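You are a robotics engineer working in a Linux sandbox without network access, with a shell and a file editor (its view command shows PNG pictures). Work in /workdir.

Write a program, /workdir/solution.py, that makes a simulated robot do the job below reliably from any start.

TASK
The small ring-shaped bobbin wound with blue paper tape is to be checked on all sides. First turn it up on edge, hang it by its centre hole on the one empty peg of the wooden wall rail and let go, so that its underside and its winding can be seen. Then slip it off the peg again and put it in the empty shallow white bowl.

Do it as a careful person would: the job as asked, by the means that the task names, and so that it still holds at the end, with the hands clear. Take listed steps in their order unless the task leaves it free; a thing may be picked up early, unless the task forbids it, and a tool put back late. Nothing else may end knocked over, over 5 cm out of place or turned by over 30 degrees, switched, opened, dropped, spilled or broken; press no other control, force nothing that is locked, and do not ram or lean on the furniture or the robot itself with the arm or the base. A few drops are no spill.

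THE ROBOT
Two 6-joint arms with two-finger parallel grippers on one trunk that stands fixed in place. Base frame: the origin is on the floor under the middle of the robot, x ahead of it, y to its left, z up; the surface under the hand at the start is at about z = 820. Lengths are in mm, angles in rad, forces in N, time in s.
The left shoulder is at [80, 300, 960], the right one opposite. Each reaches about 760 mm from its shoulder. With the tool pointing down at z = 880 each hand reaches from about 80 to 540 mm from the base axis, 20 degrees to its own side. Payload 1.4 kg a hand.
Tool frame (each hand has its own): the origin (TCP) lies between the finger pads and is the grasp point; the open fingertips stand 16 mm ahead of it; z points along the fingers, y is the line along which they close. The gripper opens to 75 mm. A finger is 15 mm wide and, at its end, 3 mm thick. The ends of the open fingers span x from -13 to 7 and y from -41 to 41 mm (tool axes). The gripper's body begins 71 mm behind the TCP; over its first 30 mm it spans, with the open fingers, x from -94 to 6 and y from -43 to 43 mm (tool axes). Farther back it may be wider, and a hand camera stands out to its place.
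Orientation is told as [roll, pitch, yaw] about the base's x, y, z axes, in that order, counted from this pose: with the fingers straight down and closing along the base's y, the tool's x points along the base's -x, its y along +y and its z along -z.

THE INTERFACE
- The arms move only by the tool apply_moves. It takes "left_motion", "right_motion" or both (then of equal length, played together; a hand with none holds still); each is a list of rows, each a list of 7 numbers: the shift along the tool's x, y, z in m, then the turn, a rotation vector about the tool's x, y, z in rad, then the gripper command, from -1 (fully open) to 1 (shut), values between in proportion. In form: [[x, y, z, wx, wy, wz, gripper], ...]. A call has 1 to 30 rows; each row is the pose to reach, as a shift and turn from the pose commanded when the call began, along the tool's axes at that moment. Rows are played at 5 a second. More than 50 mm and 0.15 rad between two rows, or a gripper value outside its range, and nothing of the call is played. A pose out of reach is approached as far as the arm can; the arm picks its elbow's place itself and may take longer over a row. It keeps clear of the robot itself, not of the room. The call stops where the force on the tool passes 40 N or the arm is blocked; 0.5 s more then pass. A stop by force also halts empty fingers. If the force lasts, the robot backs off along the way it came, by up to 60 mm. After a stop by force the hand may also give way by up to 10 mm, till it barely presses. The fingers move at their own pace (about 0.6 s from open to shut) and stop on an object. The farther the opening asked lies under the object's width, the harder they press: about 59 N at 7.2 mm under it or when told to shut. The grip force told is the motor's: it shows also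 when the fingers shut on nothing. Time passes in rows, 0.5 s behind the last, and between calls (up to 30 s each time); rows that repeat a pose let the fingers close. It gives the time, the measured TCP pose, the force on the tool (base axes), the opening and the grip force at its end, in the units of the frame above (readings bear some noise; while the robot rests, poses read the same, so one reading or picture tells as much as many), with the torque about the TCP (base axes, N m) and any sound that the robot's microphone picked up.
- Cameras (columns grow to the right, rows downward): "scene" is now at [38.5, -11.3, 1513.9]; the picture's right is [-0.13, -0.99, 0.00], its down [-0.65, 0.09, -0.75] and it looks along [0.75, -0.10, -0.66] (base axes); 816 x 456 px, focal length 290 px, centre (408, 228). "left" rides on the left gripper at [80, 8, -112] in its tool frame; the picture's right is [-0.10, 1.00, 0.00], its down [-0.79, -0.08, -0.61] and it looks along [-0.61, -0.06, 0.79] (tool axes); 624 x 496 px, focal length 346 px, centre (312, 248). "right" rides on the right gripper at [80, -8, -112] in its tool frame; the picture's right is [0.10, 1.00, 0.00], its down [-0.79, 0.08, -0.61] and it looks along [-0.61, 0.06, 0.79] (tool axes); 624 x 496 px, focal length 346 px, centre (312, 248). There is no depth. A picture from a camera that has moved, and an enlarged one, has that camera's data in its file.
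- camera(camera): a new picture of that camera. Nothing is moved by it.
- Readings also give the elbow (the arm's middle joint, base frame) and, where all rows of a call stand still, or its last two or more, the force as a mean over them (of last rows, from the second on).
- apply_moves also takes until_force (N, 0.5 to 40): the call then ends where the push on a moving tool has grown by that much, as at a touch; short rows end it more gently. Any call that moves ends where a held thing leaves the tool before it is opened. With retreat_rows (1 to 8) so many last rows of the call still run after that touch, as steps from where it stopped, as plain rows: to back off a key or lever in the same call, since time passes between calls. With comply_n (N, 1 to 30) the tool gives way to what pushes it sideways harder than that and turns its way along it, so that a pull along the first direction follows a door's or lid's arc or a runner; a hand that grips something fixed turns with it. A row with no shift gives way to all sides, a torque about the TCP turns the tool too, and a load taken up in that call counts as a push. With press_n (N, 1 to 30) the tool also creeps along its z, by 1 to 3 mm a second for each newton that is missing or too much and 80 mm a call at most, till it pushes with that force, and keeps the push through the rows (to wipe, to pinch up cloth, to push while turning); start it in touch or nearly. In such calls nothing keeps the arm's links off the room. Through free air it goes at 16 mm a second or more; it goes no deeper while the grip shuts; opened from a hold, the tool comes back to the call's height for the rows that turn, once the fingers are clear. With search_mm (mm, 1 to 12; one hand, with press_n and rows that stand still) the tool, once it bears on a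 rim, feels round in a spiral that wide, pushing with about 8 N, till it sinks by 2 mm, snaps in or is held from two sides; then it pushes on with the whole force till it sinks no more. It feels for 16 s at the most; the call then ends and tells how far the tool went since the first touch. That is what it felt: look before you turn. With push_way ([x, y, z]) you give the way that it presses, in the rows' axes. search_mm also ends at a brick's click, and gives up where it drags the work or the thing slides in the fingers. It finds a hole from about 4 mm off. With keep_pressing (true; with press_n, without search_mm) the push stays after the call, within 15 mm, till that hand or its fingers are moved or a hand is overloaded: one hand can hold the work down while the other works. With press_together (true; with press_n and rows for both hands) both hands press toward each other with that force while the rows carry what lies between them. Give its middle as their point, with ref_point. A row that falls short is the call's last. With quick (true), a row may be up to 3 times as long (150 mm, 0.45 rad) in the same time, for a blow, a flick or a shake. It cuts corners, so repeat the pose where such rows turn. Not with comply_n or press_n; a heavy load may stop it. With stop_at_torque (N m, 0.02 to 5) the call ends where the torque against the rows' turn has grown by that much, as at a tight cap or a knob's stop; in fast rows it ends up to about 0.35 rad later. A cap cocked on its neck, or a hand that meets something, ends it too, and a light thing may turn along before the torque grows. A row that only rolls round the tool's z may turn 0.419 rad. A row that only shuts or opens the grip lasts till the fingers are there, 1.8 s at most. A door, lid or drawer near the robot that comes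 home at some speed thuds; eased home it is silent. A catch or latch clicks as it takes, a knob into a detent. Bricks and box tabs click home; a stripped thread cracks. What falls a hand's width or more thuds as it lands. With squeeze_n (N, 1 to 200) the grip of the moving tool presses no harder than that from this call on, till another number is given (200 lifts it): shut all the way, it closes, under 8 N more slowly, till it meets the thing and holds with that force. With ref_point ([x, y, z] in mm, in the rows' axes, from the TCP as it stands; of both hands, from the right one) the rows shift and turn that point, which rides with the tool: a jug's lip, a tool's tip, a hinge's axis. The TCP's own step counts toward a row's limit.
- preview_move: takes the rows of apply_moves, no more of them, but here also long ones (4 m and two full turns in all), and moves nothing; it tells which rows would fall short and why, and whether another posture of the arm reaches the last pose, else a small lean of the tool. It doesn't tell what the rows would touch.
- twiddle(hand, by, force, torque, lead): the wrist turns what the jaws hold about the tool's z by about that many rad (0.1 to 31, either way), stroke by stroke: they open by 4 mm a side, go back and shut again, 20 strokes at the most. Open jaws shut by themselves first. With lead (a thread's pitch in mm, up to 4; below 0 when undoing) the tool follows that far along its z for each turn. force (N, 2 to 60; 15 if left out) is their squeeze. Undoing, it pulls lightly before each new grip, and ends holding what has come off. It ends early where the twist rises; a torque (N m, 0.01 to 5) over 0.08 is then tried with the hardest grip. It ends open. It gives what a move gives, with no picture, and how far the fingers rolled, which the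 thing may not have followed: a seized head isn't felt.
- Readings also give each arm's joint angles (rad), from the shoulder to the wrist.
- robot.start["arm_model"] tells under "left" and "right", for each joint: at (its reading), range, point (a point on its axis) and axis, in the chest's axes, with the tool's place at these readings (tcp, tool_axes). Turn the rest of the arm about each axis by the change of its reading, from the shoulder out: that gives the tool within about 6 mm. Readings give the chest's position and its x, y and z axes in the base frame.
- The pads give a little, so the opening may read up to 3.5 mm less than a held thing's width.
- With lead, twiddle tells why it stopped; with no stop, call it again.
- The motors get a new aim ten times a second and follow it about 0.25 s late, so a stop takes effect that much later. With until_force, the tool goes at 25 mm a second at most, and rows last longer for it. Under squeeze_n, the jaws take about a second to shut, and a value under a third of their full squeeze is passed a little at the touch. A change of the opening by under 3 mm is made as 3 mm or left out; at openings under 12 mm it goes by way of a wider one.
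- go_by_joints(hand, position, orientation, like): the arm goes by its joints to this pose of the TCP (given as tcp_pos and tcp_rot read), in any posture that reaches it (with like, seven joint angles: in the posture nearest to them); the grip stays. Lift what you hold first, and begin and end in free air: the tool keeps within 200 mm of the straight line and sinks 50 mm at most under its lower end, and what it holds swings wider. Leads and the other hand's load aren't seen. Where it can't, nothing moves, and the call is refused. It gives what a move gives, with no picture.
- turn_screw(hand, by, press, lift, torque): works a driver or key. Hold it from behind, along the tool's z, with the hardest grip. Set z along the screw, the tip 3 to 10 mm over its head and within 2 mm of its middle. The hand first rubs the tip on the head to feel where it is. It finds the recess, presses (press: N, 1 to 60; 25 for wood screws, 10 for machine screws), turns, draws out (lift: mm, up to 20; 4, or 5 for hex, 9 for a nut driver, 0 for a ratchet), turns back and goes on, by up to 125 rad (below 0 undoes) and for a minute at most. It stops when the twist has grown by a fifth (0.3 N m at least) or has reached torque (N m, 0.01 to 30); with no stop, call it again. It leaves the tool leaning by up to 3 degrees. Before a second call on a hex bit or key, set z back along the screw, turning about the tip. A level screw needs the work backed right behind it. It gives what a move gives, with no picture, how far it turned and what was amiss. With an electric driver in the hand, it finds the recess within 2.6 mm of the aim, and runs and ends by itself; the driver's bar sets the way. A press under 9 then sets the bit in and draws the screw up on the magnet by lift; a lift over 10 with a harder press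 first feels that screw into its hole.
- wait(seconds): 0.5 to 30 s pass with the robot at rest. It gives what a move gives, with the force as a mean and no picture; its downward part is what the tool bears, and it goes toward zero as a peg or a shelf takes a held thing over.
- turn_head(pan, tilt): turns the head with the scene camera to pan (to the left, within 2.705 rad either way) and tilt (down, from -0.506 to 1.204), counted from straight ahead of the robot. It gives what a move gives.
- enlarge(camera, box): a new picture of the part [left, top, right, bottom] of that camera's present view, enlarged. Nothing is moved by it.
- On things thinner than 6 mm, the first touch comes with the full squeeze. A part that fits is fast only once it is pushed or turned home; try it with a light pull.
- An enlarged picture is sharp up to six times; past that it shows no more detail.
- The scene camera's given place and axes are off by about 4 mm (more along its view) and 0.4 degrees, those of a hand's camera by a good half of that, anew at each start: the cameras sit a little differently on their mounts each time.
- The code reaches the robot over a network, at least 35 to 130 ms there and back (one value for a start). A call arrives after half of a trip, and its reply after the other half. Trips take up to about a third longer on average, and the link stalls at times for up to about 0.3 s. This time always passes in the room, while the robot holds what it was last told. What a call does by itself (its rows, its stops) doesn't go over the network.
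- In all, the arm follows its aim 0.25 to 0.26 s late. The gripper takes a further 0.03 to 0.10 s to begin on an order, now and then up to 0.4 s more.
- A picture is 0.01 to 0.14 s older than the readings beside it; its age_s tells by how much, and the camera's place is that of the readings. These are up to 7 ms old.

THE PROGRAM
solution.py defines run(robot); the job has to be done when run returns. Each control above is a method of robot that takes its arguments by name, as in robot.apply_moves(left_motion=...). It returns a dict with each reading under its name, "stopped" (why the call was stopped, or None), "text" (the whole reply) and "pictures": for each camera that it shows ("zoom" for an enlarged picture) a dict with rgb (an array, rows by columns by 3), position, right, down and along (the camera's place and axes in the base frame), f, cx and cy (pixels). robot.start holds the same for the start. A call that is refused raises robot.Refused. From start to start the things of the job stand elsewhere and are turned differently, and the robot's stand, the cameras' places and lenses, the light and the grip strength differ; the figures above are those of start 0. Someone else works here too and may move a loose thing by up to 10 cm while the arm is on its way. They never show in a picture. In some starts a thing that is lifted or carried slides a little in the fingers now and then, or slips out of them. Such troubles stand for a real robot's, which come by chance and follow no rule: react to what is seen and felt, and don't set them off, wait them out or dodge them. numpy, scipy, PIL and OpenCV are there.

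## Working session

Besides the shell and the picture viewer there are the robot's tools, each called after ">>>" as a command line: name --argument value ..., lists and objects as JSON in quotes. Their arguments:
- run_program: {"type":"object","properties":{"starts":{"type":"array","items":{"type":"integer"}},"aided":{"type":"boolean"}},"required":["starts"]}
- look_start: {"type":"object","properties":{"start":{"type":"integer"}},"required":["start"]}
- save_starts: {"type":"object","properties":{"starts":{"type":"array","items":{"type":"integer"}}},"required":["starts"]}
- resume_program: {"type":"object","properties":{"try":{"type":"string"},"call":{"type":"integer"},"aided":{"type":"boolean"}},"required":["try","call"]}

Start 0 reads:
clock: 0.0
left_tcp_pos: [399.2, 297.2, 886.1]
left_tcp_rot: [-0.007, -0.007, -0.011]
left_ft_force: [-0.5, -0.1, 0.7]
left_moment: [-0.02, -0.01, -0.05]
left_grip_width: 75.0
left_grasp_force: 0.1
left_joint angles: [0.005, 0.466, 0.0, 1.621, 1.045, 1.564, -0.005]
left_elbow: [199.0, 299.0, 1196.0]
right_tcp_pos: [398.6, -299.1, 885.9]
right_tcp_rot: [0.007, -0.009, 0.005]
right_ft_force: [1.2, 0.5, -0.6]
right_moment: [-0.04, -0.02, -0.01]
right_grip_width: 75.0
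right_grasp_force: 0.0
right_joint angles: [0.0, 0.463, 0.0, 1.627, 1.042, 1.564, -0.005]
right_elbow: [197.9, -299.8, 1195.9]
chest position: [0.1, 0.0, 959.8]
chest axes: [[1.0, 0.0, 0.0], [0.0, 1.0, 0.0], [0.0, 0.0, 1.0]]
head pan, tilt: [-0.133, 0.717]
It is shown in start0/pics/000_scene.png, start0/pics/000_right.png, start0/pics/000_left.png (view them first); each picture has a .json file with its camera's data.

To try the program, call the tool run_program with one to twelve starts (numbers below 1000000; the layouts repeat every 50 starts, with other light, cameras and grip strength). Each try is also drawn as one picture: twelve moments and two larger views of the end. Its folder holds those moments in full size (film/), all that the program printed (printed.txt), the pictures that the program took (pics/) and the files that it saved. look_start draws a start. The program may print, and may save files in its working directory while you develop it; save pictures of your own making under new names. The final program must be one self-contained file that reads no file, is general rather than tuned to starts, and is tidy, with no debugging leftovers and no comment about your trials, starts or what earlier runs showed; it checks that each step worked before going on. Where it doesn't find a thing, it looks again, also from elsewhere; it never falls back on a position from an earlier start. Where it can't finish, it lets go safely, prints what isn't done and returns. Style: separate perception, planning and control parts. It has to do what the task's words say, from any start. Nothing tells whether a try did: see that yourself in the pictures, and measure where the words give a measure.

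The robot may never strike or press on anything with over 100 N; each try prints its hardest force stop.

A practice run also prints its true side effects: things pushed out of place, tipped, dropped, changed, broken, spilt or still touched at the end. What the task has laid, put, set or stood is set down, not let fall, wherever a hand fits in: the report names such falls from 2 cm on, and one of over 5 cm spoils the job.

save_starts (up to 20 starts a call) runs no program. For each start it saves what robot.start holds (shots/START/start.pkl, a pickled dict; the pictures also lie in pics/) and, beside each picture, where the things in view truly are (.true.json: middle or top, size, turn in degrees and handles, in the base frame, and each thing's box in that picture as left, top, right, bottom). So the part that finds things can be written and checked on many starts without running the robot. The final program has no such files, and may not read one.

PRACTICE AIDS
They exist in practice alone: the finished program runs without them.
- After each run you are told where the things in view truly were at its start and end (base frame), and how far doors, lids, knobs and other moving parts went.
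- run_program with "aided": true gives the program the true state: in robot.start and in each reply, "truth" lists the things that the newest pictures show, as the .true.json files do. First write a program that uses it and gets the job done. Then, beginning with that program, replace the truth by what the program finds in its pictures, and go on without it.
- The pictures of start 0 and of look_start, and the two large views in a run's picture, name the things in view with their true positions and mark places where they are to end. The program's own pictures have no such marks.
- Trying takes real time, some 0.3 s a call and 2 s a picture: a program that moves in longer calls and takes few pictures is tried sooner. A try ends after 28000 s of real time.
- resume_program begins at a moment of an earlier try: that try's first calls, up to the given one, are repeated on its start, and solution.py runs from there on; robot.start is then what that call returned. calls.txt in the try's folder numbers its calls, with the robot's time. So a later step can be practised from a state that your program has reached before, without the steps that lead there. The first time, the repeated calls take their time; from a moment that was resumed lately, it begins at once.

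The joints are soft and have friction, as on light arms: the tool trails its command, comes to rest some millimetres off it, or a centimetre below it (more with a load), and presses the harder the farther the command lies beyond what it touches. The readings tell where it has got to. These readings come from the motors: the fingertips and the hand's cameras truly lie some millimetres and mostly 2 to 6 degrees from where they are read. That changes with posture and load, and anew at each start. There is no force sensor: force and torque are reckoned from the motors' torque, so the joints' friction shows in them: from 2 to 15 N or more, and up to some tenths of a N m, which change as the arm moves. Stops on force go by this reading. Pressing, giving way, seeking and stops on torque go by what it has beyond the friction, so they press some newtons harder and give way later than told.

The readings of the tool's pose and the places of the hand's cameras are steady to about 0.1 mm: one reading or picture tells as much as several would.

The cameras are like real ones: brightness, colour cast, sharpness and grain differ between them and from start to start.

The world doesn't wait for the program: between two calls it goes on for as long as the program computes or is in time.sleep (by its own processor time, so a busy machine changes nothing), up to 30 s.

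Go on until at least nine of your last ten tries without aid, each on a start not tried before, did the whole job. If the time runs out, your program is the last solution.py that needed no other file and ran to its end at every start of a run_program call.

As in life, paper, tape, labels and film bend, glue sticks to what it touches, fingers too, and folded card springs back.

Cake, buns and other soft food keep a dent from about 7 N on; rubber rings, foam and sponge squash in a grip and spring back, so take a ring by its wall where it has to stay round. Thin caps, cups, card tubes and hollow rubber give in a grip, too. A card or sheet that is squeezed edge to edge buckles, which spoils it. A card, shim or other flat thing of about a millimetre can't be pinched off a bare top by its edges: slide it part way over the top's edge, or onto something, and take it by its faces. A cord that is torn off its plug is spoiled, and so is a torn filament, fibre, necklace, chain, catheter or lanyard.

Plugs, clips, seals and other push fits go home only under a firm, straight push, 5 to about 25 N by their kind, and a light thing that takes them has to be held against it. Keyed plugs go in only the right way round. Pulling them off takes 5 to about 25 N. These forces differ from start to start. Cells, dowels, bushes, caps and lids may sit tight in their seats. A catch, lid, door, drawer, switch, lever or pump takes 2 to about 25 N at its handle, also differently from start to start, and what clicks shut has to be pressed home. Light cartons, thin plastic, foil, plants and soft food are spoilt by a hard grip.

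```bash
cd /workdir; ls -laR . | head -50; cat start0/pics/*.json; nproc; free -g; python3 -c "import cv2, scipy, numpy; print(cv2.__version__, scipy.__version__, numpy.__version__)"; python3 --version
```

```text
.:
total 16
drwxr-xr-x  4 agent agent 4096 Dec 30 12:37 .
drwxr-xr-x 22 root  root  4096 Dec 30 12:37 ..
drwxr-xr-x  2 agent agent 4096 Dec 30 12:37 pics
drwxr-xr-x  3 agent agent 4096 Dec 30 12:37 start0

./pics:
total 8
drwxr-xr-x 2 agent agent 4096 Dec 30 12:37 .
drwxr-xr-x 4 agent agent 4096 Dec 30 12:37 ..

./start0:
total 12
drwxr-xr-x 3 agent agent 4096 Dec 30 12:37 .
drwxr-xr-x 4 agent agent 4096 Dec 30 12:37 ..
drwxr-xr-x 2 agent agent 4096 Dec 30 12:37 pics

./start0/pics:
total 1156
drwxr-xr-x 2 agent agent   4096 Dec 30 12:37 .
drwxr-xr-x 3 agent agent   4096 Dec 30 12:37 ..
-rw-r--r-- 1 agent agent    196 Jan  1  1970 000_left.json
-rw-r--r-- 1 agent agent 339254 Jan  1  1970 000_left.png
-rw-r--r-- 1 agent agent    196 Jan  1  1970 000_right.json
-rw-r--r-- 1 agent agent 390572 Jan  1  1970 000_right.png
-rw-r--r-- 1 agent agent    194 Jan  1  1970 000_scene.json
-rw-r--r-- 1 agent agent 429135 Jan  1  1970 000_scene.png
{"position": [319.6, 306.8, 996.8], "right": [0.1102, 0.9939, -0.0063], "down": [0.7812, -0.0827, 0.6188], "along": [0.6145, -0.073, -0.7856], "f": 346.5, "cx": 312.0, "cy": 248.0, "age_s": 0.029}{"position": [317.9, -307.8, 997.3], "right": [-0.1011, 0.9949, 0.0053], "down": [0.7811, 0.0761, 0.6197], "along": [0.6162, 0.0667, -0.7847], "f": 346.5, "cx": 312.0, "cy": 248.0, "age_s": 0.052}{"position": [38.5, -11.3, 1513.9], "right": [-0.132, -0.9913, 0.0], "down": [-0.651, 0.0867, -0.7541], "along": [0.7475, -0.0995, -0.6567], "f": 290.5, "cx": 408.0, "cy": 228.0, "age_s": 0.035}2
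               total        used        free      shared  buff/cache   available
Mem:               3           0           3           0           0           3
Swap:              0           0           0
4.12.0 1.16.1 2.3.5
Python 3.13.15
```

View /workdir/start0/pics/000_scene.png

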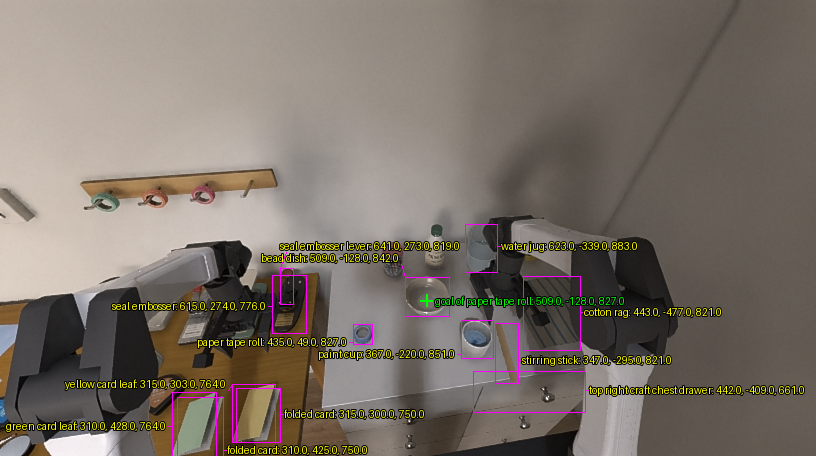

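View /workdir/start0/pics/000_right.png

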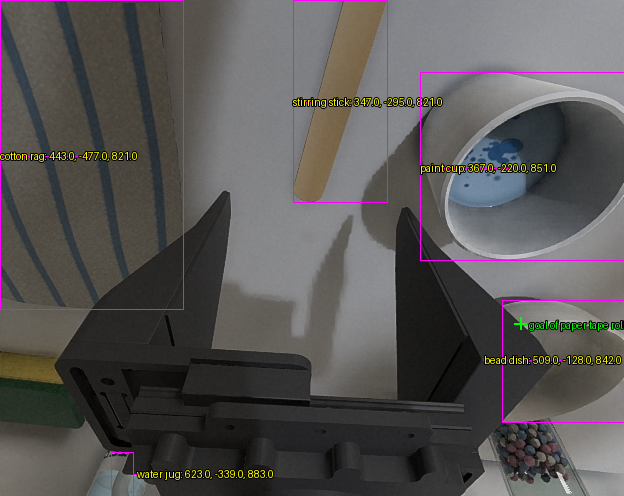

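View /workdir/start0/pics/000_left.png

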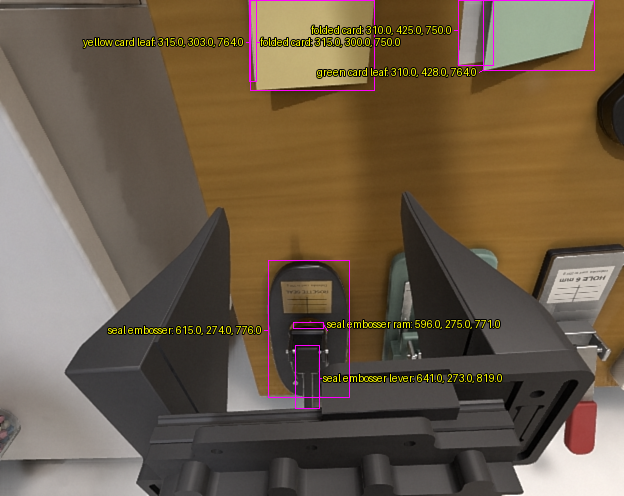

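>>> save_starts --starts '[0,1,2,3,4,5,6,7,8,9,10,11,12,13,14,15,16,17,18,19]'

```text
shots/0: start.pkl, pics/000_scene.true.json, pics/000_right.true.json, pics/000_left.true.json
shots/1: start.pkl, pics/000_scene.true.json, pics/000_right.true.json, pics/000_left.true.json
shots/2: start.pkl, pics/000_scene.true.json, pics/000_right.true.json, pics/000_left.true.json
shots/3: start.pkl, pics/000_scene.true.json, pics/000_right.true.json, pics/000_left.true.json
shots/4: start.pkl, pics/000_scene.true.json, pics/000_right.true.json, pics/000_left.true.json
shots/5: start.pkl, pics/000_scene.true.json, pics/000_right.true.json, pics/000_left.true.json
shots/6: start.pkl, pics/000_scene.true.json, pics/000_right.true.json, pics/000_left.true.json
shots/7: start.pkl, pics/000_scene.true.json, pics/000_right.true.json, pics/000_left.true.json
shots/8: start.pkl, pics/000_scene.true.json, pics/000_right.true.json, pics/000_left.true.json
shots/9: start.pkl, pics/000_scene.true.json, pics/000_right.true.json, pics/000_left.true.json
shots/10: start.pkl, pics/000_scene.true.json, pics/000_right.true.json, pics/000_left.true.json
shots/11: start.pkl, pics/000_scene.true.json, pics/000_right.true.json, pics/000_left.true.json
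shots/12: start.pkl, pics/000_scene.true.json, pics/000_right.true.json, pics/000_left.true.json
shots/13: start.pkl, pics/000_scene.true.json, pics/000_right.true.json, pics/000_left.true.json
shots/14: start.pkl, pics/000_scene.true.json, pics/000_right.true.json, pics/000_left.true.json
shots/15: start.pkl, pics/000_scene.true.json, pics/000_right.true.json, pics/000_left.true.json
shots/16: start.pkl, pics/000_scene.true.json, pics/000_right.true.json, pics/000_left.true.json
shots/17: start.pkl, pics/000_scene.true.json, pics/000_right.true.json, pics/000_left.true.json
shots/18: start.pkl, pics/000_scene.true.json, pics/000_right.true.json, pics/000_left.true.json
shots/19: start.pkl, pics/000_scene.true.json, pics/000_right.true.json, pics/000_left.true.json
```

```bash
cd /workdir; ls -R shots/0; cat shots/0/pics/000_scene.true.json; python3 -c "
import pickle
d=pickle.load(open('shots/0/start.pkl','rb'))
for k,v in d.items():
    if k=='pictures':
        for c,p in v.items(): print(c,{a:(b.shape if hasattr(b,'shape') else b) for a,b in p.items()})
    else: print(k,':',v)
"
```

```text
shots/0:
pics
start.pkl

shots/0/pics:
000_left.json
000_left.png
000_left.true.json
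000_right.json
000_right.png
000_right.true.json
000_scene.json
000_scene.png
000_scene.true.json
{"time_s": 0.0, "things": [{"name": "paper tape roll", "centre": [435.0, 49.0, 827.0], "size": [46.0, 44.0, 15.0], "yaw": -68.0, "tilt": 0, "foot_top_z": [820.0, 835.0], "box": [353, 324, 372, 344]}, {"name": "fourth tape peg", "top": [700.0, 295.0, 1119.0], "size": [10.0, 60.0], "yaw": -90.0}, {"name": "bead dish", "top": [509.0, -128.0, 827.0], "size": [54.0, 54.0], "yaw": -38.0}, {"name": "stirring stick", "centre": [347.0, -295.0, 821.0], "size": [150.0, 18.0, 2.0], "yaw": -6.0, "tilt": 0, "foot_top_z": [820.0, 822.0], "box": [495, 323, 518, 383]}, {"name": "paint cup", "centre": [367.0, -220.0, 851.0], "size": [70.0, 68.0, 62.0], "yaw": -90.0, "tilt": 0, "foot_top_z": [820.0, 882.0], "box": [461, 320, 493, 358]}, {"name": "yellow card leaf", "centre": [315.0, 303.0, 764.0], "moves": "turns", "axis": [1.0, -0.09, 0.0], "pivot": [318.0, 337.0, 750.0], "now": 158.0, "shut_open": [180.0, 0.0], "box": [232, 384, 275, 442]}, {"name": "folded card", "centre": [315.0, 300.0, 750.0], "size": [74.0, 105.0, 0.0], "yaw": -95.0, "tilt": 0, "foot_top_z": [750.0, 750.0], "box": [236, 388, 280, 442]}, {"name": "cotton rag", "centre": [443.0, -477.0, 821.0], "corners": [[543.0, -570.0, 821.0], [535.0, -373.0, 821.0], [336.0, -380.0, 821.0], [344.0, -578.0, 821.0]], "top_z": 822.0, "own_corners": [[336.0, -380.0, 821.0], [344.0, -578.0, 821.0], [543.0, -570.0, 821.0], [535.0, -373.0, 821.0]], "lies_open": 1.0, "box": [523, 276, 580, 350]}, {"name": "green card leaf", "centre": [310.0, 428.0, 764.0], "moves": "turns", "axis": [1.0, 0.05, 0.0], "pivot": [308.0, 462.0, 750.0], "now": 158.0, "shut_open": [180.0, 0.0], "box": [172, 392, 216, 456]}, {"name": "folded card", "centre": [310.0, 425.0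, 750.0], "size": [74.0, 105.0, 0.0], "yaw": -87.0, "tilt": 0, "foot_top_z": [750.0, 750.0], "box": [177, 397, 223, 456]}, {"name": "bead dish", "centre": [509.0, -128.0, 842.0], "size": [120.0, 117.0, 43.0], "yaw": -38.0, "tilt": 0, "foot_top_z": [820.0, 863.0], "box": [405, 277, 449, 316]}, {"name": "seal embosser ram", "centre": [596.0, 275.0, 771.0], "moves": "slides", "axis": [0.0, 0.0, -1.0], "now": 0.0, "shut_open": [0.0, 6.0]}, {"name": "water jug", "centre": [623.0, -339.0, 883.0], "size": [134.0, 92.0, 125.0], "yaw": 70.0, "tilt": 0, "foot_top_z": [820.0, 945.0], "box": [465, 224, 497, 272]}, {"name": "seal embosser lever", "centre": [641.0, 273.0, 819.0], "handles": [[663.0, 272.0, 835.0]], "moves": "turns", "axis": [0.05, 1.0, 0.0], "pivot": [585.0, 276.0, 796.0], "now": -0.0, "shut_open": [0.0, 24.0], "box": [280, 268, 293, 304]}, {"name": "seal embosser", "centre": [615.0, 274.0, 776.0], "size": [82.0, 204.0, 52.0], "yaw": -93.0, "tilt": 0, "foot_top_z": [750.0, 802.0], "box": [272, 275, 306, 333]}, {"name": "top right craft chest drawer", "centre": [442.0, -409.0, 661.0], "handles": [[270.0, -409.0, 688.0]], "moves": "slides", "axis": [-1.0, 0.0, 0.0], "now": 0.0, "shut_open": [0.0, 343.0], "box": [473, 371, 585, 412]}]}stopped : None
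text : clock: 0.0
left_tcp_pos: [399.2, 297.2, 886.1]
left_tcp_rot: [-0.007, -0.007, -0.011]
left_ft_force: [-0.5, -0.1, 0.7]
left_moment: [-0.02, -0.01, -0.05]
left_grip_width: 75.0
left_grasp_force: 0.1
left_joint angles: [0.005, 0.466, 0.0, 1.621, 1.045, 1.564, -0.005]
left_elbow: [199.0, 299.0, 1196.0]
right_tcp_pos: [398.6, -299.1, 885.9]
right_tcp_rot: [0.007, -0.009, 0.005]
right_ft_force: [1.2, 0.5, -0.6]
right_moment: [-0.04, -0.02, -0.01]
right_grip_width: 75.0
right_grasp_force: 0.0
right_joint angles: [0.0, 0.463, 0.0, 1.627, 1.042, 1.564, -0.005]
right_elbow: [197.9, -299.8, 1195.9]
chest position: [0.1, 0.0, 959.8]
chest axes: [[1.0, 0.0, 0.0], [0.0, 1.0, 0.0], [0.0, 0.0, 1.0]]
head pan, tilt: [-0.133, 0.717]
clock : 0.0
left_tcp_pos : [399.2, 297.2, 886.1]
left_tcp_rot : [-0.007, -0.007, -0.011]
left_ft_force : [-0.5, -0.1, 0.7]
left_moment : [-0.02, -0.01, -0.05]
left_grip_width : 75.0
left_grasp_force : 0.1
left_joint angles : [0.005, 0.466, 0.0, 1.621, 1.045, 1.564, -0.005]
left_elbow : [199.0, 299.0, 1196.0]
right_tcp_pos : [398.6, -299.1, 885.9]
right_tcp_rot : [0.007, -0.009, 0.005]
right_ft_force : [1.2, 0.5, -0.6]
right_moment : [-0.04, -0.02, -0.01]
right_grip_width : 75.0
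right_grasp_force : 0.0
right_joint angles : [0.0, 0.463, 0.0, 1.627, 1.042, 1.564, -0.005]
right_elbow : [197.9, -299.8, 1195.9]
chest position : [0.1, 0.0, 959.8]
chest axes : [[1.0, 0.0, 0.0], [0.0, 1.0, 0.0], [0.0, 0.0, 1.0]]
head pan, tilt : [-0.133, 0.717]
scene {'position': (3,), 'right': (3,), 'down': (3,), 'along': (3,), 'f': 290.5, 'cx': 408.0, 'cy': 228.0, 'age_s': 0.035, 'rgb': (456, 816, 3)}
right {'position': (3,), 'right': (3,), 'down': (3,), 'along': (3,), 'f': 346.5, 'cx': 312.0, 'cy': 248.0, 'age_s': 0.052, 'rgb': (496, 624, 3)}
left {'position': (3,), 'right': (3,), 'down': (3,), 'along': (3,), 'f': 346.5, 'cx': 312.0, 'cy': 248.0, 'age_s': 0.029, 'rgb': (496, 624, 3)}
arm_model : {'left': {'at': [0.00559, 0.46635, 0.0, 1.62176, 1.04563, 1.56416, -0.00506], 'range': [[-2.58309, 3.01942], [-1.53589, 2.05949], [0.0, 0.0], [0.03491, 3.05433], [-1.53589, 1.53589], [0.03491, 3.10669], [-2.05949, 2.05949]], 'point': [[60.0, 300.0, -40.9], [80.0, 299.9, 0.0], [80.0, 299.9, 0.0], [198.7, 299.2, 235.8], [441.3, 297.8, 166.8], [481.4, 297.6, 93.1], [442.2, 297.6, 57.5]], 'axis': [[0.0, 0.0, -1.0], [0.0056, 1.0, 0.0], [0.0, 0.0, 0.0], [0.0056, 1.0, 0.0], [0.0056, 1.0, 0.0], [1.0, -0.0056, 0.0078], [-0.0078, 0.0066, 0.9999]], 'slides': [False, False, False, False, False, False, False], 'tcp': [399.2, 297.2, -73.8], 'tool_axes': [[-0.9999, 0.0107, -0.0078], [0.0107, 0.9999, -0.0065], [0.0078, -0.0066, -0.9999]]}, 'right': {'at': [0.00017, 0.46338, 0.0, 1.62682, 1.04231, 1.56416, -0.00541], 'range': [[-2.58309, 3.01942], [-1.53589, 2.05949], [0.0, 0.0], [0.03491, 3.05433], [-1.53589, 1.53589], [0.03491, 3.10669], [-2.05949, 2.05949]], 'point': [[60.0, -300.0, -40.9], [80.0, -300.0, 0.0], [80.0, -300.0, 0.0], [198.0, -300.0, 236.2], [440.5, -299.9, 166.6], [480.6, -299.9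, 93.0], [441.5, -299.7, 57.3]], 'axis': [[0.0, 0.0, 1.0], [-0.0002, 1.0, 0.0], [0.0, 0.0, 0.0], [-0.0002, 1.0, 0.0], [-0.0002, 1.0, 0.0], [-1.0, -0.0002, -0.0092], [0.0092, 0.0067, -0.9999]], 'slides': [False, False, False, False, False, False, False], 'tcp': [398.7, -299.1, -74.1], 'tool_axes': [[-0.9999, -0.0055, -0.0092], [-0.0056, 1.0, 0.0066], [0.0092, 0.0067, -0.9999]]}}
```

>>> save_starts --starts '[20,21,22,23,24,25,26,27,28,29,30,31,32,33,34,35,36,37,38,39]'

```text
shots/20: start.pkl, pics/000_scene.true.json, pics/000_right.true.json, pics/000_left.true.json
shots/21: start.pkl, pics/000_scene.true.json, pics/000_right.true.json, pics/000_left.true.json
shots/22: start.pkl, pics/000_scene.true.json, pics/000_right.true.json, pics/000_left.true.json
shots/23: start.pkl, pics/000_scene.true.json, pics/000_right.true.json, pics/000_left.true.json
shots/24: start.pkl, pics/000_scene.true.json, pics/000_right.true.json, pics/000_left.true.json
shots/25: start.pkl, pics/000_scene.true.json, pics/000_right.true.json, pics/000_left.true.json
shots/26: start.pkl, pics/000_scene.true.json, pics/000_right.true.json, pics/000_left.true.json
shots/27: start.pkl, pics/000_scene.true.json, pics/000_right.true.json, pics/000_left.true.json
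shots/28: start.pkl, pics/000_scene.true.json, pics/000_right.true.json, pics/000_left.true.json
shots/29: start.pkl, pics/000_scene.true.json, pics/000_right.true.json, pics/000_left.true.json
shots/30: start.pkl, pics/000_scene.true.json, pics/000_right.true.json, pics/000_left.true.json
shots/31: start.pkl, pics/000_scene.true.json, pics/000_right.true.json, pics/000_left.true.json
shots/32: start.pkl, pics/000_scene.true.json, pics/000_right.true.json, pics/000_left.true.json
shots/33: start.pkl, pics/000_scene.true.json, pics/000_right.true.json, pics/000_left.true.json
shots/34: start.pkl, pics/000_scene.true.json, pics/000_right.true.json, pics/000_left.true.json
shots/35: start.pkl, pics/000_scene.true.json, pics/000_right.true.json, pics/000_left.true.json
shots/36: start.pkl, pics/000_scene.true.json, pics/000_right.true.json, pics/000_left.true.json
shots/37: start.pkl, pics/000_scene.true.json, pics/000_right.true.json, pics/000_left.true.json
shots/38: start.pkl, pics/000_scene.true.json, pics/000_right.true.json, pics/000_left.true.json
shots/39: start.pkl, pics/000_scene.true.json, pics/000_right.true.json, pics/000_left.true.json
```

```bash
cd /workdir; mkdir -p dev view; cat > dev/list.py <<'E'
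import json,pickle,glob,sys,os
for s in sorted(int(os.path.basename(p)) for p in glob.glob('shots/*')):
    d=pickle.load(open(f'shots/{s}/start.pkl','rb'))
    t=json.load(open(f'shots/{s}/pics/000_scene.true.json'))['things']
    out=[]
    for th in t:
        n=th['name']
        if 'tape' in n or 'dish' in n or 'peg' in n or 'bowl' in n:
            out.append(f"{n[:10]}:{th.get('centre',th.get('top'))} {th.get('size')} y{th.get('yaw')}")
    print(s,d['head pan, tilt'],d['left_tcp_pos'],d['right_tcp_pos'],d['chest position'],d['pictures']['scene']['f'])
    for o in out: print('     ',o)
E
python3 dev/list.py
```

```text
0 [-0.133, 0.717] [399.2, 297.2, 886.1] [398.6, -299.1, 885.9] [0.1, 0.0, 959.8] 290.5
      paper tape:[435.0, 49.0, 827.0] [46.0, 44.0, 15.0] y-68.0
      fourth tap:[700.0, 295.0, 1119.0] [10.0, 60.0] y-90.0
      bead dish:[509.0, -128.0, 827.0] [54.0, 54.0] y-38.0
      bead dish:[509.0, -128.0, 842.0] [120.0, 117.0, 43.0] y-38.0
1 [-0.049, 0.944] [397.0, 303.1, 885.6] [398.1, -297.1, 884.5] [-0.1, 0.0, 959.8] 335.0
      paper tape:[443.0, 164.0, 827.0] [46.0, 44.0, 15.0] y-51.0
      fourth tap:[800.0, 345.0, 1119.0] [10.0, 60.0] y-90.0
      bead dish:[546.0, -31.0, 827.0] [54.0, 54.0] y117.0
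      bead dish:[546.0, -31.0, 842.0] [120.0, 117.0, 43.0] y117.0
2 [-0.005, 0.916] [397.8, 300.1, 885.7] [396.2, -299.8, 884.5] [-0.1, -0.0, 960.0] 316.6
      paper tape:[376.0, 126.0, 827.0] [46.0, 44.0, 15.0] y157.0
      fourth tap:[750.0, 395.0, 1119.0] [10.0, 60.0] y-90.0
      bead dish:[501.0, 12.0, 827.0] [54.0, 54.0] y-109.0
3 [0.358, 0.86] [396.7, 300.4, 885.6] [397.9, -302.0, 884.6] [-0.0, -0.1, 960.2] 362.2
      paper tape:[469.0, 87.0, 827.0] [46.0, 44.0, 15.0] y112.0
      fourth tap:[750.0, 345.0, 1119.0] [10.0, 60.0] y-90.0
      bead dish:[422.0, -24.0, 827.0] [54.0, 54.0] y-171.0
      bead dish:[422.0, -24.0, 842.0] [120.0, 117.0, 43.0] y-171.0
4 [0.202, 0.881] [398.0, 303.0, 885.2] [396.8, -297.4, 884.3] [-0.0, 0.1, 959.8] 347.6
      paper tape:[366.0, 49.0, 827.0] [46.0, 44.0, 15.0] y-163.0
      fourth tap:[750.0, 345.0, 1119.0] [10.0, 60.0] y-90.0
      bead dish:[501.0, -24.0, 827.0] [54.0, 54.0] y37.0
      bead dish:[501.0, -24.0, 842.0] [120.0, 117.0, 43.0] y37.0
5 [0.316, 0.803] [397.4, 297.7, 885.4] [398.4, -299.4, 884.4] [0.1, -0.1, 960.0] 370.5
      paper tape:[452.0, 162.0, 827.0] [46.0, 44.0, 15.0] y-90.0
      fourth tap:[750.0, 345.0, 1119.0] [10.0, 60.0] y-90.0
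      bead dish:[400.0, 6.0, 827.0] [54.0, 54.0] y175.0
      bead dish:[400.0, 6.0, 842.0] [120.0, 117.0, 43.0] y175.0
6 [0.326, 0.829] [398.1, 303.1, 885.9] [397.3, -299.8, 884.7] [0.2, -0.1, 960.0] 274.5
      paper tape:[319.0, 107.0, 827.0] [46.0, 44.0, 15.0] y-87.0
      fourth tap:[700.0, 345.0, 1119.0] [10.0, 60.0] y-90.0
      bead dish:[476.0, 35.0, 827.0] [54.0, 54.0] y23.0
7 [-0.113, 1.0] [397.4, 300.2, 885.6] [399.7, -301.4, 885.0] [0.1, -0.1, 959.9] 345.5
      paper tape:[437.0, 105.0, 827.0] [46.0, 44.0, 15.0] y-77.0
      fourth tap:[700.0, 295.0, 1119.0] [10.0, 60.0] y-90.0
      bead dish:[429.0, -53.0, 827.0] [54.0, 54.0] y-150.0
      bead dish:[429.0, -53.0, 842.0] [120.0, 117.0, 43.0] y-150.0
8 [-0.021, 0.848] [396.0, 297.6, 885.4] [398.4, -300.4, 884.7] [-0.1, -0.3, 959.9] 350.6
      paper tape:[491.0, 81.0, 827.0] [46.0, 44.0, 15.0] y-112.0
      fourth tap:[700.0, 295.0, 1119.0] [10.0, 60.0] y-90.0
      bead dish:[417.0, -88.0, 827.0] [54.0, 54.0] y-141.0
      bead dish:[417.0, -88.0, 842.0] [120.0, 117.0, 43.0] y-141.0
9 [0.414, 0.911] [397.8, 300.6, 885.9] [397.3, -299.6, 884.7] [0.0, 0.1, 960.1] 325.2
      paper tape:[498.0, 186.0, 827.0] [46.0, 44.0, 15.0] y11.0
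      fourth tap:[750.0, 395.0, 1119.0] [10.0, 60.0] y-90.0
      bead dish:[453.0, 53.0, 827.0] [54.0, 54.0] y-59.0
      bead dish:[453.0, 53.0, 842.0] [120.0, 117.0, 43.0] y-59.0
10 [0.44, 0.721] [394.1, 299.1, 892.8] [399.2, -300.3, 884.6] [-0.1, 0.0, 959.9] 319.3
      paper tape:[462.0, 122.0, 827.0] [46.0, 44.0, 15.0] y180.0
      fourth tap:[800.0, 345.0, 1119.0] [10.0, 60.0] y-90.0
      bead dish:[563.0, -25.0, 827.0] [54.0, 54.0] y132.0
      bead dish:[563.0, -25.0, 842.0] [120.0, 117.0, 43.0] y132.0
11 [-0.04, 0.869] [396.5, 297.0, 885.1] [397.1, -299.3, 884.1] [-0.0, 0.1, 960.0] 359.1
      paper tape:[546.0, 165.0, 827.0] [46.0, 44.0, 15.0] y83.0
      fourth tap:[750.0, 345.0, 1119.0] [10.0, 60.0] y-90.0
      bead dish:[508.0, -34.0, 827.0] [54.0, 54.0] y123.0
      bead dish:[508.0, -34.0, 842.0] [120.0, 117.0, 43.0] y123.0
12 [0.152, 0.906] [398.9, 301.3, 886.1] [398.0, -303.9, 884.2] [0.0, -0.1, 959.9] 347.7
      paper tape:[518.0, 159.0, 827.0] [46.0, 44.0, 15.0] y83.0
      fourth tap:[750.0, 395.0, 1119.0] [10.0, 60.0] y-90.0
      bead dish:[465.0, 20.0, 827.0] [54.0, 54.0] y-38.0
      bead dish:[465.0, 20.0, 842.0] [120.0, 117.0, 43.0] y-38.0
13 [0.028, 0.588] [394.4, 299.2, 887.5] [397.7, -302.8, 884.4] [-0.0, 0.0, 960.1] 287.6
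      paper tape:[575.0, 151.0, 827.0] [46.0, 44.0, 15.0] y-121.0
      fourth tap:[800.0, 345.0, 1119.0] [10.0, 60.0] y-90.0
      bead dish:[617.0, 2.0, 827.0] [54.0, 54.0] y-168.0
14 [0.319, 0.784] [396.6, 300.2, 886.2] [397.6, -299.3, 884.8] [0.1, -0.0, 960.0] 316.2
      paper tape:[470.0, 201.0, 827.0] [46.0, 44.0, 15.0] y42.0
      fourth tap:[750.0, 395.0, 1119.0] [10.0, 60.0] y-90.0
      bead dish:[410.0, 55.0, 827.0] [54.0, 54.0] y-112.0
      bead dish:[410.0, 55.0, 842.0] [120.0, 117.0, 43.0] y-112.0
15 [-0.058, 1.021] [397.1, 303.1, 885.0] [398.9, -296.9, 884.1] [-0.1, -0.0, 960.0] 294.6
      paper tape:[459.0, 60.0, 827.0] [46.0, 44.0, 15.0] y-158.0
      fourth tap:[750.0, 345.0, 1119.0] [10.0, 60.0] y-90.0
      bead dish:[479.0, -75.0, 827.0] [54.0, 54.0] y177.0
      bead dish:[479.0, -75.0, 842.0] [120.0, 117.0, 43.0] y177.0
16 [0.229, 0.726] [397.9, 301.6, 884.9] [396.1, -300.1, 884.3] [-0.1, -0.1, 960.0] 349.2
      paper tape:[428.0, 102.0, 827.0] [46.0, 44.0, 15.0] y-8.0
      fourth tap:[800.0, 345.0, 1119.0] [10.0, 60.0] y-90.0
      bead dish:[579.0, -14.0, 827.0] [54.0, 54.0] y-65.0
17 [0.133, 0.915] [399.9, 303.1, 885.6] [396.8, -296.9, 884.5] [-0.0, 0.0, 960.2] 340.2
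      paper tape:[468.0, 121.0, 827.0] [46.0, 44.0, 15.0] y164.0
      fourth tap:[700.0, 395.0, 1119.0] [10.0, 60.0] y-90.0
      bead dish:[440.0, 2.0, 827.0] [54.0, 54.0] y-90.0
18 [-0.026, 0.724] [394.2, 299.8, 888.9] [397.2, -302.5, 884.5] [-0.0, -0.1, 960.0] 288.3
      paper tape:[515.0, 194.0, 827.0] [46.0, 44.0, 15.0] y98.0
      fourth tap:[700.0, 395.0, 1119.0] [10.0, 60.0] y-90.0
      bead dish:[488.0, 2.0, 827.0] [54.0, 54.0] y-115.0
19 [0.068, 0.822] [397.3, 299.6, 885.2] [395.4, -303.2, 884.4] [0.0, -0.1, 960.1] 281.3
      paper tape:[535.0, 76.0, 827.0] [46.0, 44.0, 15.0] y-137.0
      fourth tap:[750.0, 345.0, 1119.0] [10.0, 60.0] y-90.0
      bead dish:[413.0, -34.0, 827.0] [54.0, 54.0] y23.0
      bead dish:[413.0, -34.0, 842.0] [120.0, 117.0, 43.0] y23.0
20 [0.297, 0.902] [397.4, 296.8, 885.2] [395.3, -301.0, 884.3] [-0.1, -0.0, 959.9] 309.6
      paper tape:[505.0, 154.0, 827.0] [46.0, 44.0, 15.0] y-177.0
      fourth tap:[800.0, 395.0, 1119.0] [10.0, 60.0] y-90.0
      bead dish:[454.0, 25.0, 827.0] [54.0, 54.0] y-130.0
      bead dish:[454.0, 25.0, 842.0] [120.0, 117.0, 43.0] y-130.0
21 [0.48, 0.833] [394.1, 299.5, 890.6] [397.5, -299.5, 884.4] [0.2, -0.0, 960.1] 366.0
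      paper tape:[417.0, 147.0, 827.0] [46.0, 44.0, 15.0] y3.0
      fourth tap:[800.0, 345.0, 1119.0] [10.0, 60.0] y-90.0
      bead dish:[531.0, -47.0, 827.0] [54.0, 54.0] y-4.0
      bead dish:[531.0, -47.0, 842.0] [120.0, 117.0, 43.0] y-4.0
22 [0.487, 0.808] [397.8, 299.1, 885.2] [397.3, -298.8, 884.3] [0.2, -0.1, 959.8] 367.3
      paper tape:[546.0, 128.0, 827.0] [46.0, 44.0, 15.0] y-52.0
      fourth tap:[750.0, 345.0, 1119.0] [10.0, 60.0] y-90.0
      bead dish:[432.0, -16.0, 827.0] [54.0, 54.0] y-63.0
      bead dish:[432.0, -16.0, 842.0] [120.0, 117.0, 43.0] y-63.0
23 [0.01, 0.766] [397.2, 297.6, 885.7] [397.0, -299.8, 884.6] [-0.1, 0.1, 959.9] 345.3
      paper tape:[414.0, 160.0, 827.0] [46.0, 44.0, 15.0] y34.0
      fourth tap:[750.0, 345.0, 1119.0] [10.0, 60.0] y-90.0
      bead dish:[441.0, 10.0, 827.0] [54.0, 54.0] y-100.0
      bead dish:[441.0, 10.0, 842.0] [120.0, 117.0, 43.0] y-100.0
24 [0.08, 0.941] [399.3, 298.1, 885.1] [397.2, -298.8, 884.1] [0.0, -0.1, 960.0] 374.2
      paper tape:[568.0, 156.0, 827.0] [46.0, 44.0, 15.0] y-28.0
      fourth tap:[750.0, 345.0, 1119.0] [10.0, 60.0] y-90.0
      bead dish:[459.0, 23.0, 827.0] [54.0, 54.0] y-148.0
      bead dish:[459.0, 23.0, 842.0] [120.0, 117.0, 43.0] y-148.0
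25 [0.093, 0.813] [398.4, 300.7, 885.6] [397.4, -301.3, 884.1] [0.1, 0.0, 959.9] 282.0
      paper tape:[568.0, 129.0, 827.0] [46.0, 44.0, 15.0] y105.0
      fourth tap:[800.0, 345.0, 1119.0] [10.0, 60.0] y-90.0
      bead dish:[523.0, -34.0, 827.0] [54.0, 54.0] y47.0
      bead dish:[523.0, -34.0, 842.0] [120.0, 117.0, 43.0] y47.0
26 [0.321, 0.798] [396.5, 297.7, 885.2] [397.8, -297.7, 884.1] [0.0, -0.2, 959.9] 283.5
      paper tape:[507.0, 164.0, 827.0] [46.0, 44.0, 15.0] y63.0
      fourth tap:[750.0, 345.0, 1119.0] [10.0, 60.0] y-90.0
      bead dish:[414.0, 37.0, 827.0] [54.0, 54.0] y-1.0
      bead dish:[414.0, 37.0, 842.0] [120.0, 117.0, 43.0] y-1.0
27 [0.009, 0.773] [396.8, 297.6, 885.1] [397.5, -299.9, 884.3] [0.2, -0.1, 959.8] 284.5
      paper tape:[434.0, 101.0, 827.0] [46.0, 44.0, 15.0] y6.0
      fourth tap:[700.0, 295.0, 1119.0] [10.0, 60.0] y-90.0
      bead dish:[478.0, -33.0, 827.0] [54.0, 54.0] y-116.0
28 [-0.024, 0.791] [396.6, 301.2, 885.4] [398.3, -300.9, 884.4] [0.0, -0.1, 960.0] 373.8
      paper tape:[473.0, 118.0, 827.0] [46.0, 44.0, 15.0] y17.0
      fourth tap:[800.0, 345.0, 1119.0] [10.0, 60.0] y-90.0
      bead dish:[618.0, -17.0, 827.0] [54.0, 54.0] y7.0
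29 [0.506, 0.792] [398.0, 300.4, 885.5] [397.6, -299.5, 884.3] [-0.1, 0.0, 959.9] 339.8
      paper tape:[503.0, 133.0, 827.0] [46.0, 44.0, 15.0] y-1.0
      fourth tap:[750.0, 345.0, 1119.0] [10.0, 60.0] y-90.0
      bead dish:[544.0, -32.0, 827.0] [54.0, 54.0] y-165.0
30 [0.429, 0.808] [398.0, 299.3, 885.2] [397.1, -302.7, 884.3] [0.1, 0.0, 960.0] 350.4
      paper tape:[528.0, 57.0, 827.0] [46.0, 44.0, 15.0] y62.0
      fourth tap:[750.0, 345.0, 1119.0] [10.0, 60.0] y-90.0
      bead dish:[502.0, -55.0, 827.0] [54.0, 54.0] y7.0
      bead dish:[502.0, -55.0, 842.0] [120.0, 117.0, 43.0] y7.0
31 [0.302, 0.806] [397.8, 301.9, 886.2] [398.1, -299.5, 884.6] [0.0, -0.0, 960.0] 288.2
      paper tape:[446.0, 166.0, 827.0] [46.0, 44.0, 15.0] y179.0
      fourth tap:[700.0, 345.0, 1119.0] [10.0, 60.0] y-90.0
      bead dish:[503.0, 3.0, 827.0] [54.0, 54.0] y103.0
32 [0.456, 0.785] [398.7, 300.9, 885.5] [399.1, -300.0, 885.3] [-0.1, -0.1, 960.0] 328.9
      paper tape:[577.0, 121.0, 827.0] [46.0, 44.0, 15.0] y-8.0
      fourth tap:[750.0, 345.0, 1119.0] [10.0, 60.0] y-90.0
      bead dish:[445.0, 47.0, 827.0] [54.0, 54.0] y-68.0
      bead dish:[445.0, 47.0, 842.0] [120.0, 117.0, 43.0] y-68.0
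33 [-0.002, 0.819] [397.7, 299.7, 885.1] [394.4, -297.3, 884.3] [0.1, -0.1, 959.8] 295.7
      paper tape:[685.0, 155.0, 827.0] [46.0, 44.0, 15.0] y-71.0
      fourth tap:[800.0, 345.0, 1119.0] [10.0, 60.0] y-90.0
      bead dish:[524.0, -11.0, 827.0] [54.0, 54.0] y-149.0
      bead dish:[524.0, -11.0, 842.0] [120.0, 117.0, 43.0] y-149.0
34 [0.087, 0.923] [398.2, 303.2, 885.3] [396.2, -299.6, 884.3] [0.0, -0.1, 959.9] 273.4
      paper tape:[408.0, 82.0, 827.0] [46.0, 44.0, 15.0] y-15.0
      fourth tap:[800.0, 345.0, 1119.0] [10.0, 60.0] y-90.0
      bead dish:[570.0, 31.0, 827.0] [54.0, 54.0] y64.0
      bead dish:[570.0, 31.0, 842.0] [120.0, 117.0, 43.0] y64.0
35 [0.131, 0.808] [398.8, 300.8, 886.0] [397.7, -299.3, 884.9] [-0.0, 0.0, 959.9] 361.1
      paper tape:[508.0, 127.0, 827.0] [46.0, 44.0, 15.0] y26.0
      fourth tap:[750.0, 345.0, 1119.0] [10.0, 60.0] y-90.0
      bead dish:[549.0, -23.0, 827.0] [54.0, 54.0] y-151.0
36 [0.202, 0.904] [396.9, 297.0, 885.5] [398.0, -299.5, 884.5] [0.1, 0.1, 960.1] 296.2
      paper tape:[252.0, 163.0, 827.0] [46.0, 44.0, 15.0] y11.0
      fourth tap:[650.0, 345.0, 1119.0] [10.0, 60.0] y-90.0
      bead dish:[426.0, 9.0, 827.0] [54.0, 54.0] y-51.0
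37 [0.161, 0.871] [398.5, 297.2, 885.8] [399.1, -299.9, 885.0] [-0.2, -0.1, 960.1] 328.0
      paper tape:[515.0, 136.0, 827.0] [46.0, 44.0, 15.0] y75.0
      fourth tap:[800.0, 395.0, 1119.0] [10.0, 60.0] y-90.0
      bead dish:[566.0, 10.0, 827.0] [54.0, 54.0] y-26.0
      bead dish:[566.0, 10.0, 842.0] [120.0, 117.0, 43.0] y-26.0
38 [0.508, 0.805] [397.0, 301.9, 885.2] [397.9, -299.3, 884.3] [-0.1, -0.0, 960.0] 351.8
      paper tape:[407.0, 157.0, 827.0] [46.0, 44.0, 15.0] y161.0
      fourth tap:[750.0, 345.0, 1119.0] [10.0, 60.0] y-90.0
      bead dish:[562.0, 15.0, 827.0] [54.0, 54.0] y173.0
39 [0.365, 0.826] [397.5, 296.7, 884.8] [397.7, -297.6, 883.9] [-0.0, -0.2, 959.9] 312.0
      paper tape:[502.0, 101.0, 827.0] [46.0, 44.0, 15.0] y0.0
      fourth tap:[800.0, 345.0, 1119.0] [10.0, 60.0] y-90.0
      bead dish:[540.0, -49.0, 827.0] [54.0, 54.0] y167.0
      bead dish:[540.0, -49.0, 842.0] [120.0, 117.0, 43.0] y167.0
```

```bash
cd /workdir; cat > dev/mont.py <<'E'
import sys,cv2,numpy as np
def mont(files,out,cols=2,scale=1.0,labels=None):
    ims=[]
    for i,f in enumerate(files):
        im=cv2.imread(f) if isinstance(f,str) else f.copy()
        if scale!=1: im=cv2.resize(im,None,fx=scale,fy=scale,interpolation=cv2.INTER_AREA if scale<1 else cv2.INTER_CUBIC)
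        lab=labels[i] if labels else (f[-32:] if isinstance(f,str) else str(i))
        cv2.putText(im,lab,(4,14),0,0.45,(0,255,255),1)
        ims.append(im)
    h=max(i.shape[0] for i in ims);w=max(i.shape[1] for i in ims)
    rows=(len(ims)+cols-1)//cols
    M=np.zeros((rows*h,cols*w,3),np.uint8)
    for k,im in enumerate(ims):
        r,c=divmod(k,cols);M[r*h:r*h+im.shape[0],c*w:c*w+im.shape[1]]=im
    cv2.imwrite(out,M)
if __name__=='__main__':
    mont(sys.argv[4:],sys.argv[1],int(sys.argv[2]),float(sys.argv[3]))
E
python3 dev/mont.py view/a.png 2 1 shots/{0,1,2,3,4,5}/pics/000_scene.png; python3 dev/mont.py view/b.png 2 1 shots/{6,10,13,18,33,36}/pics/000_scene.png
```

```text
(no output)
```

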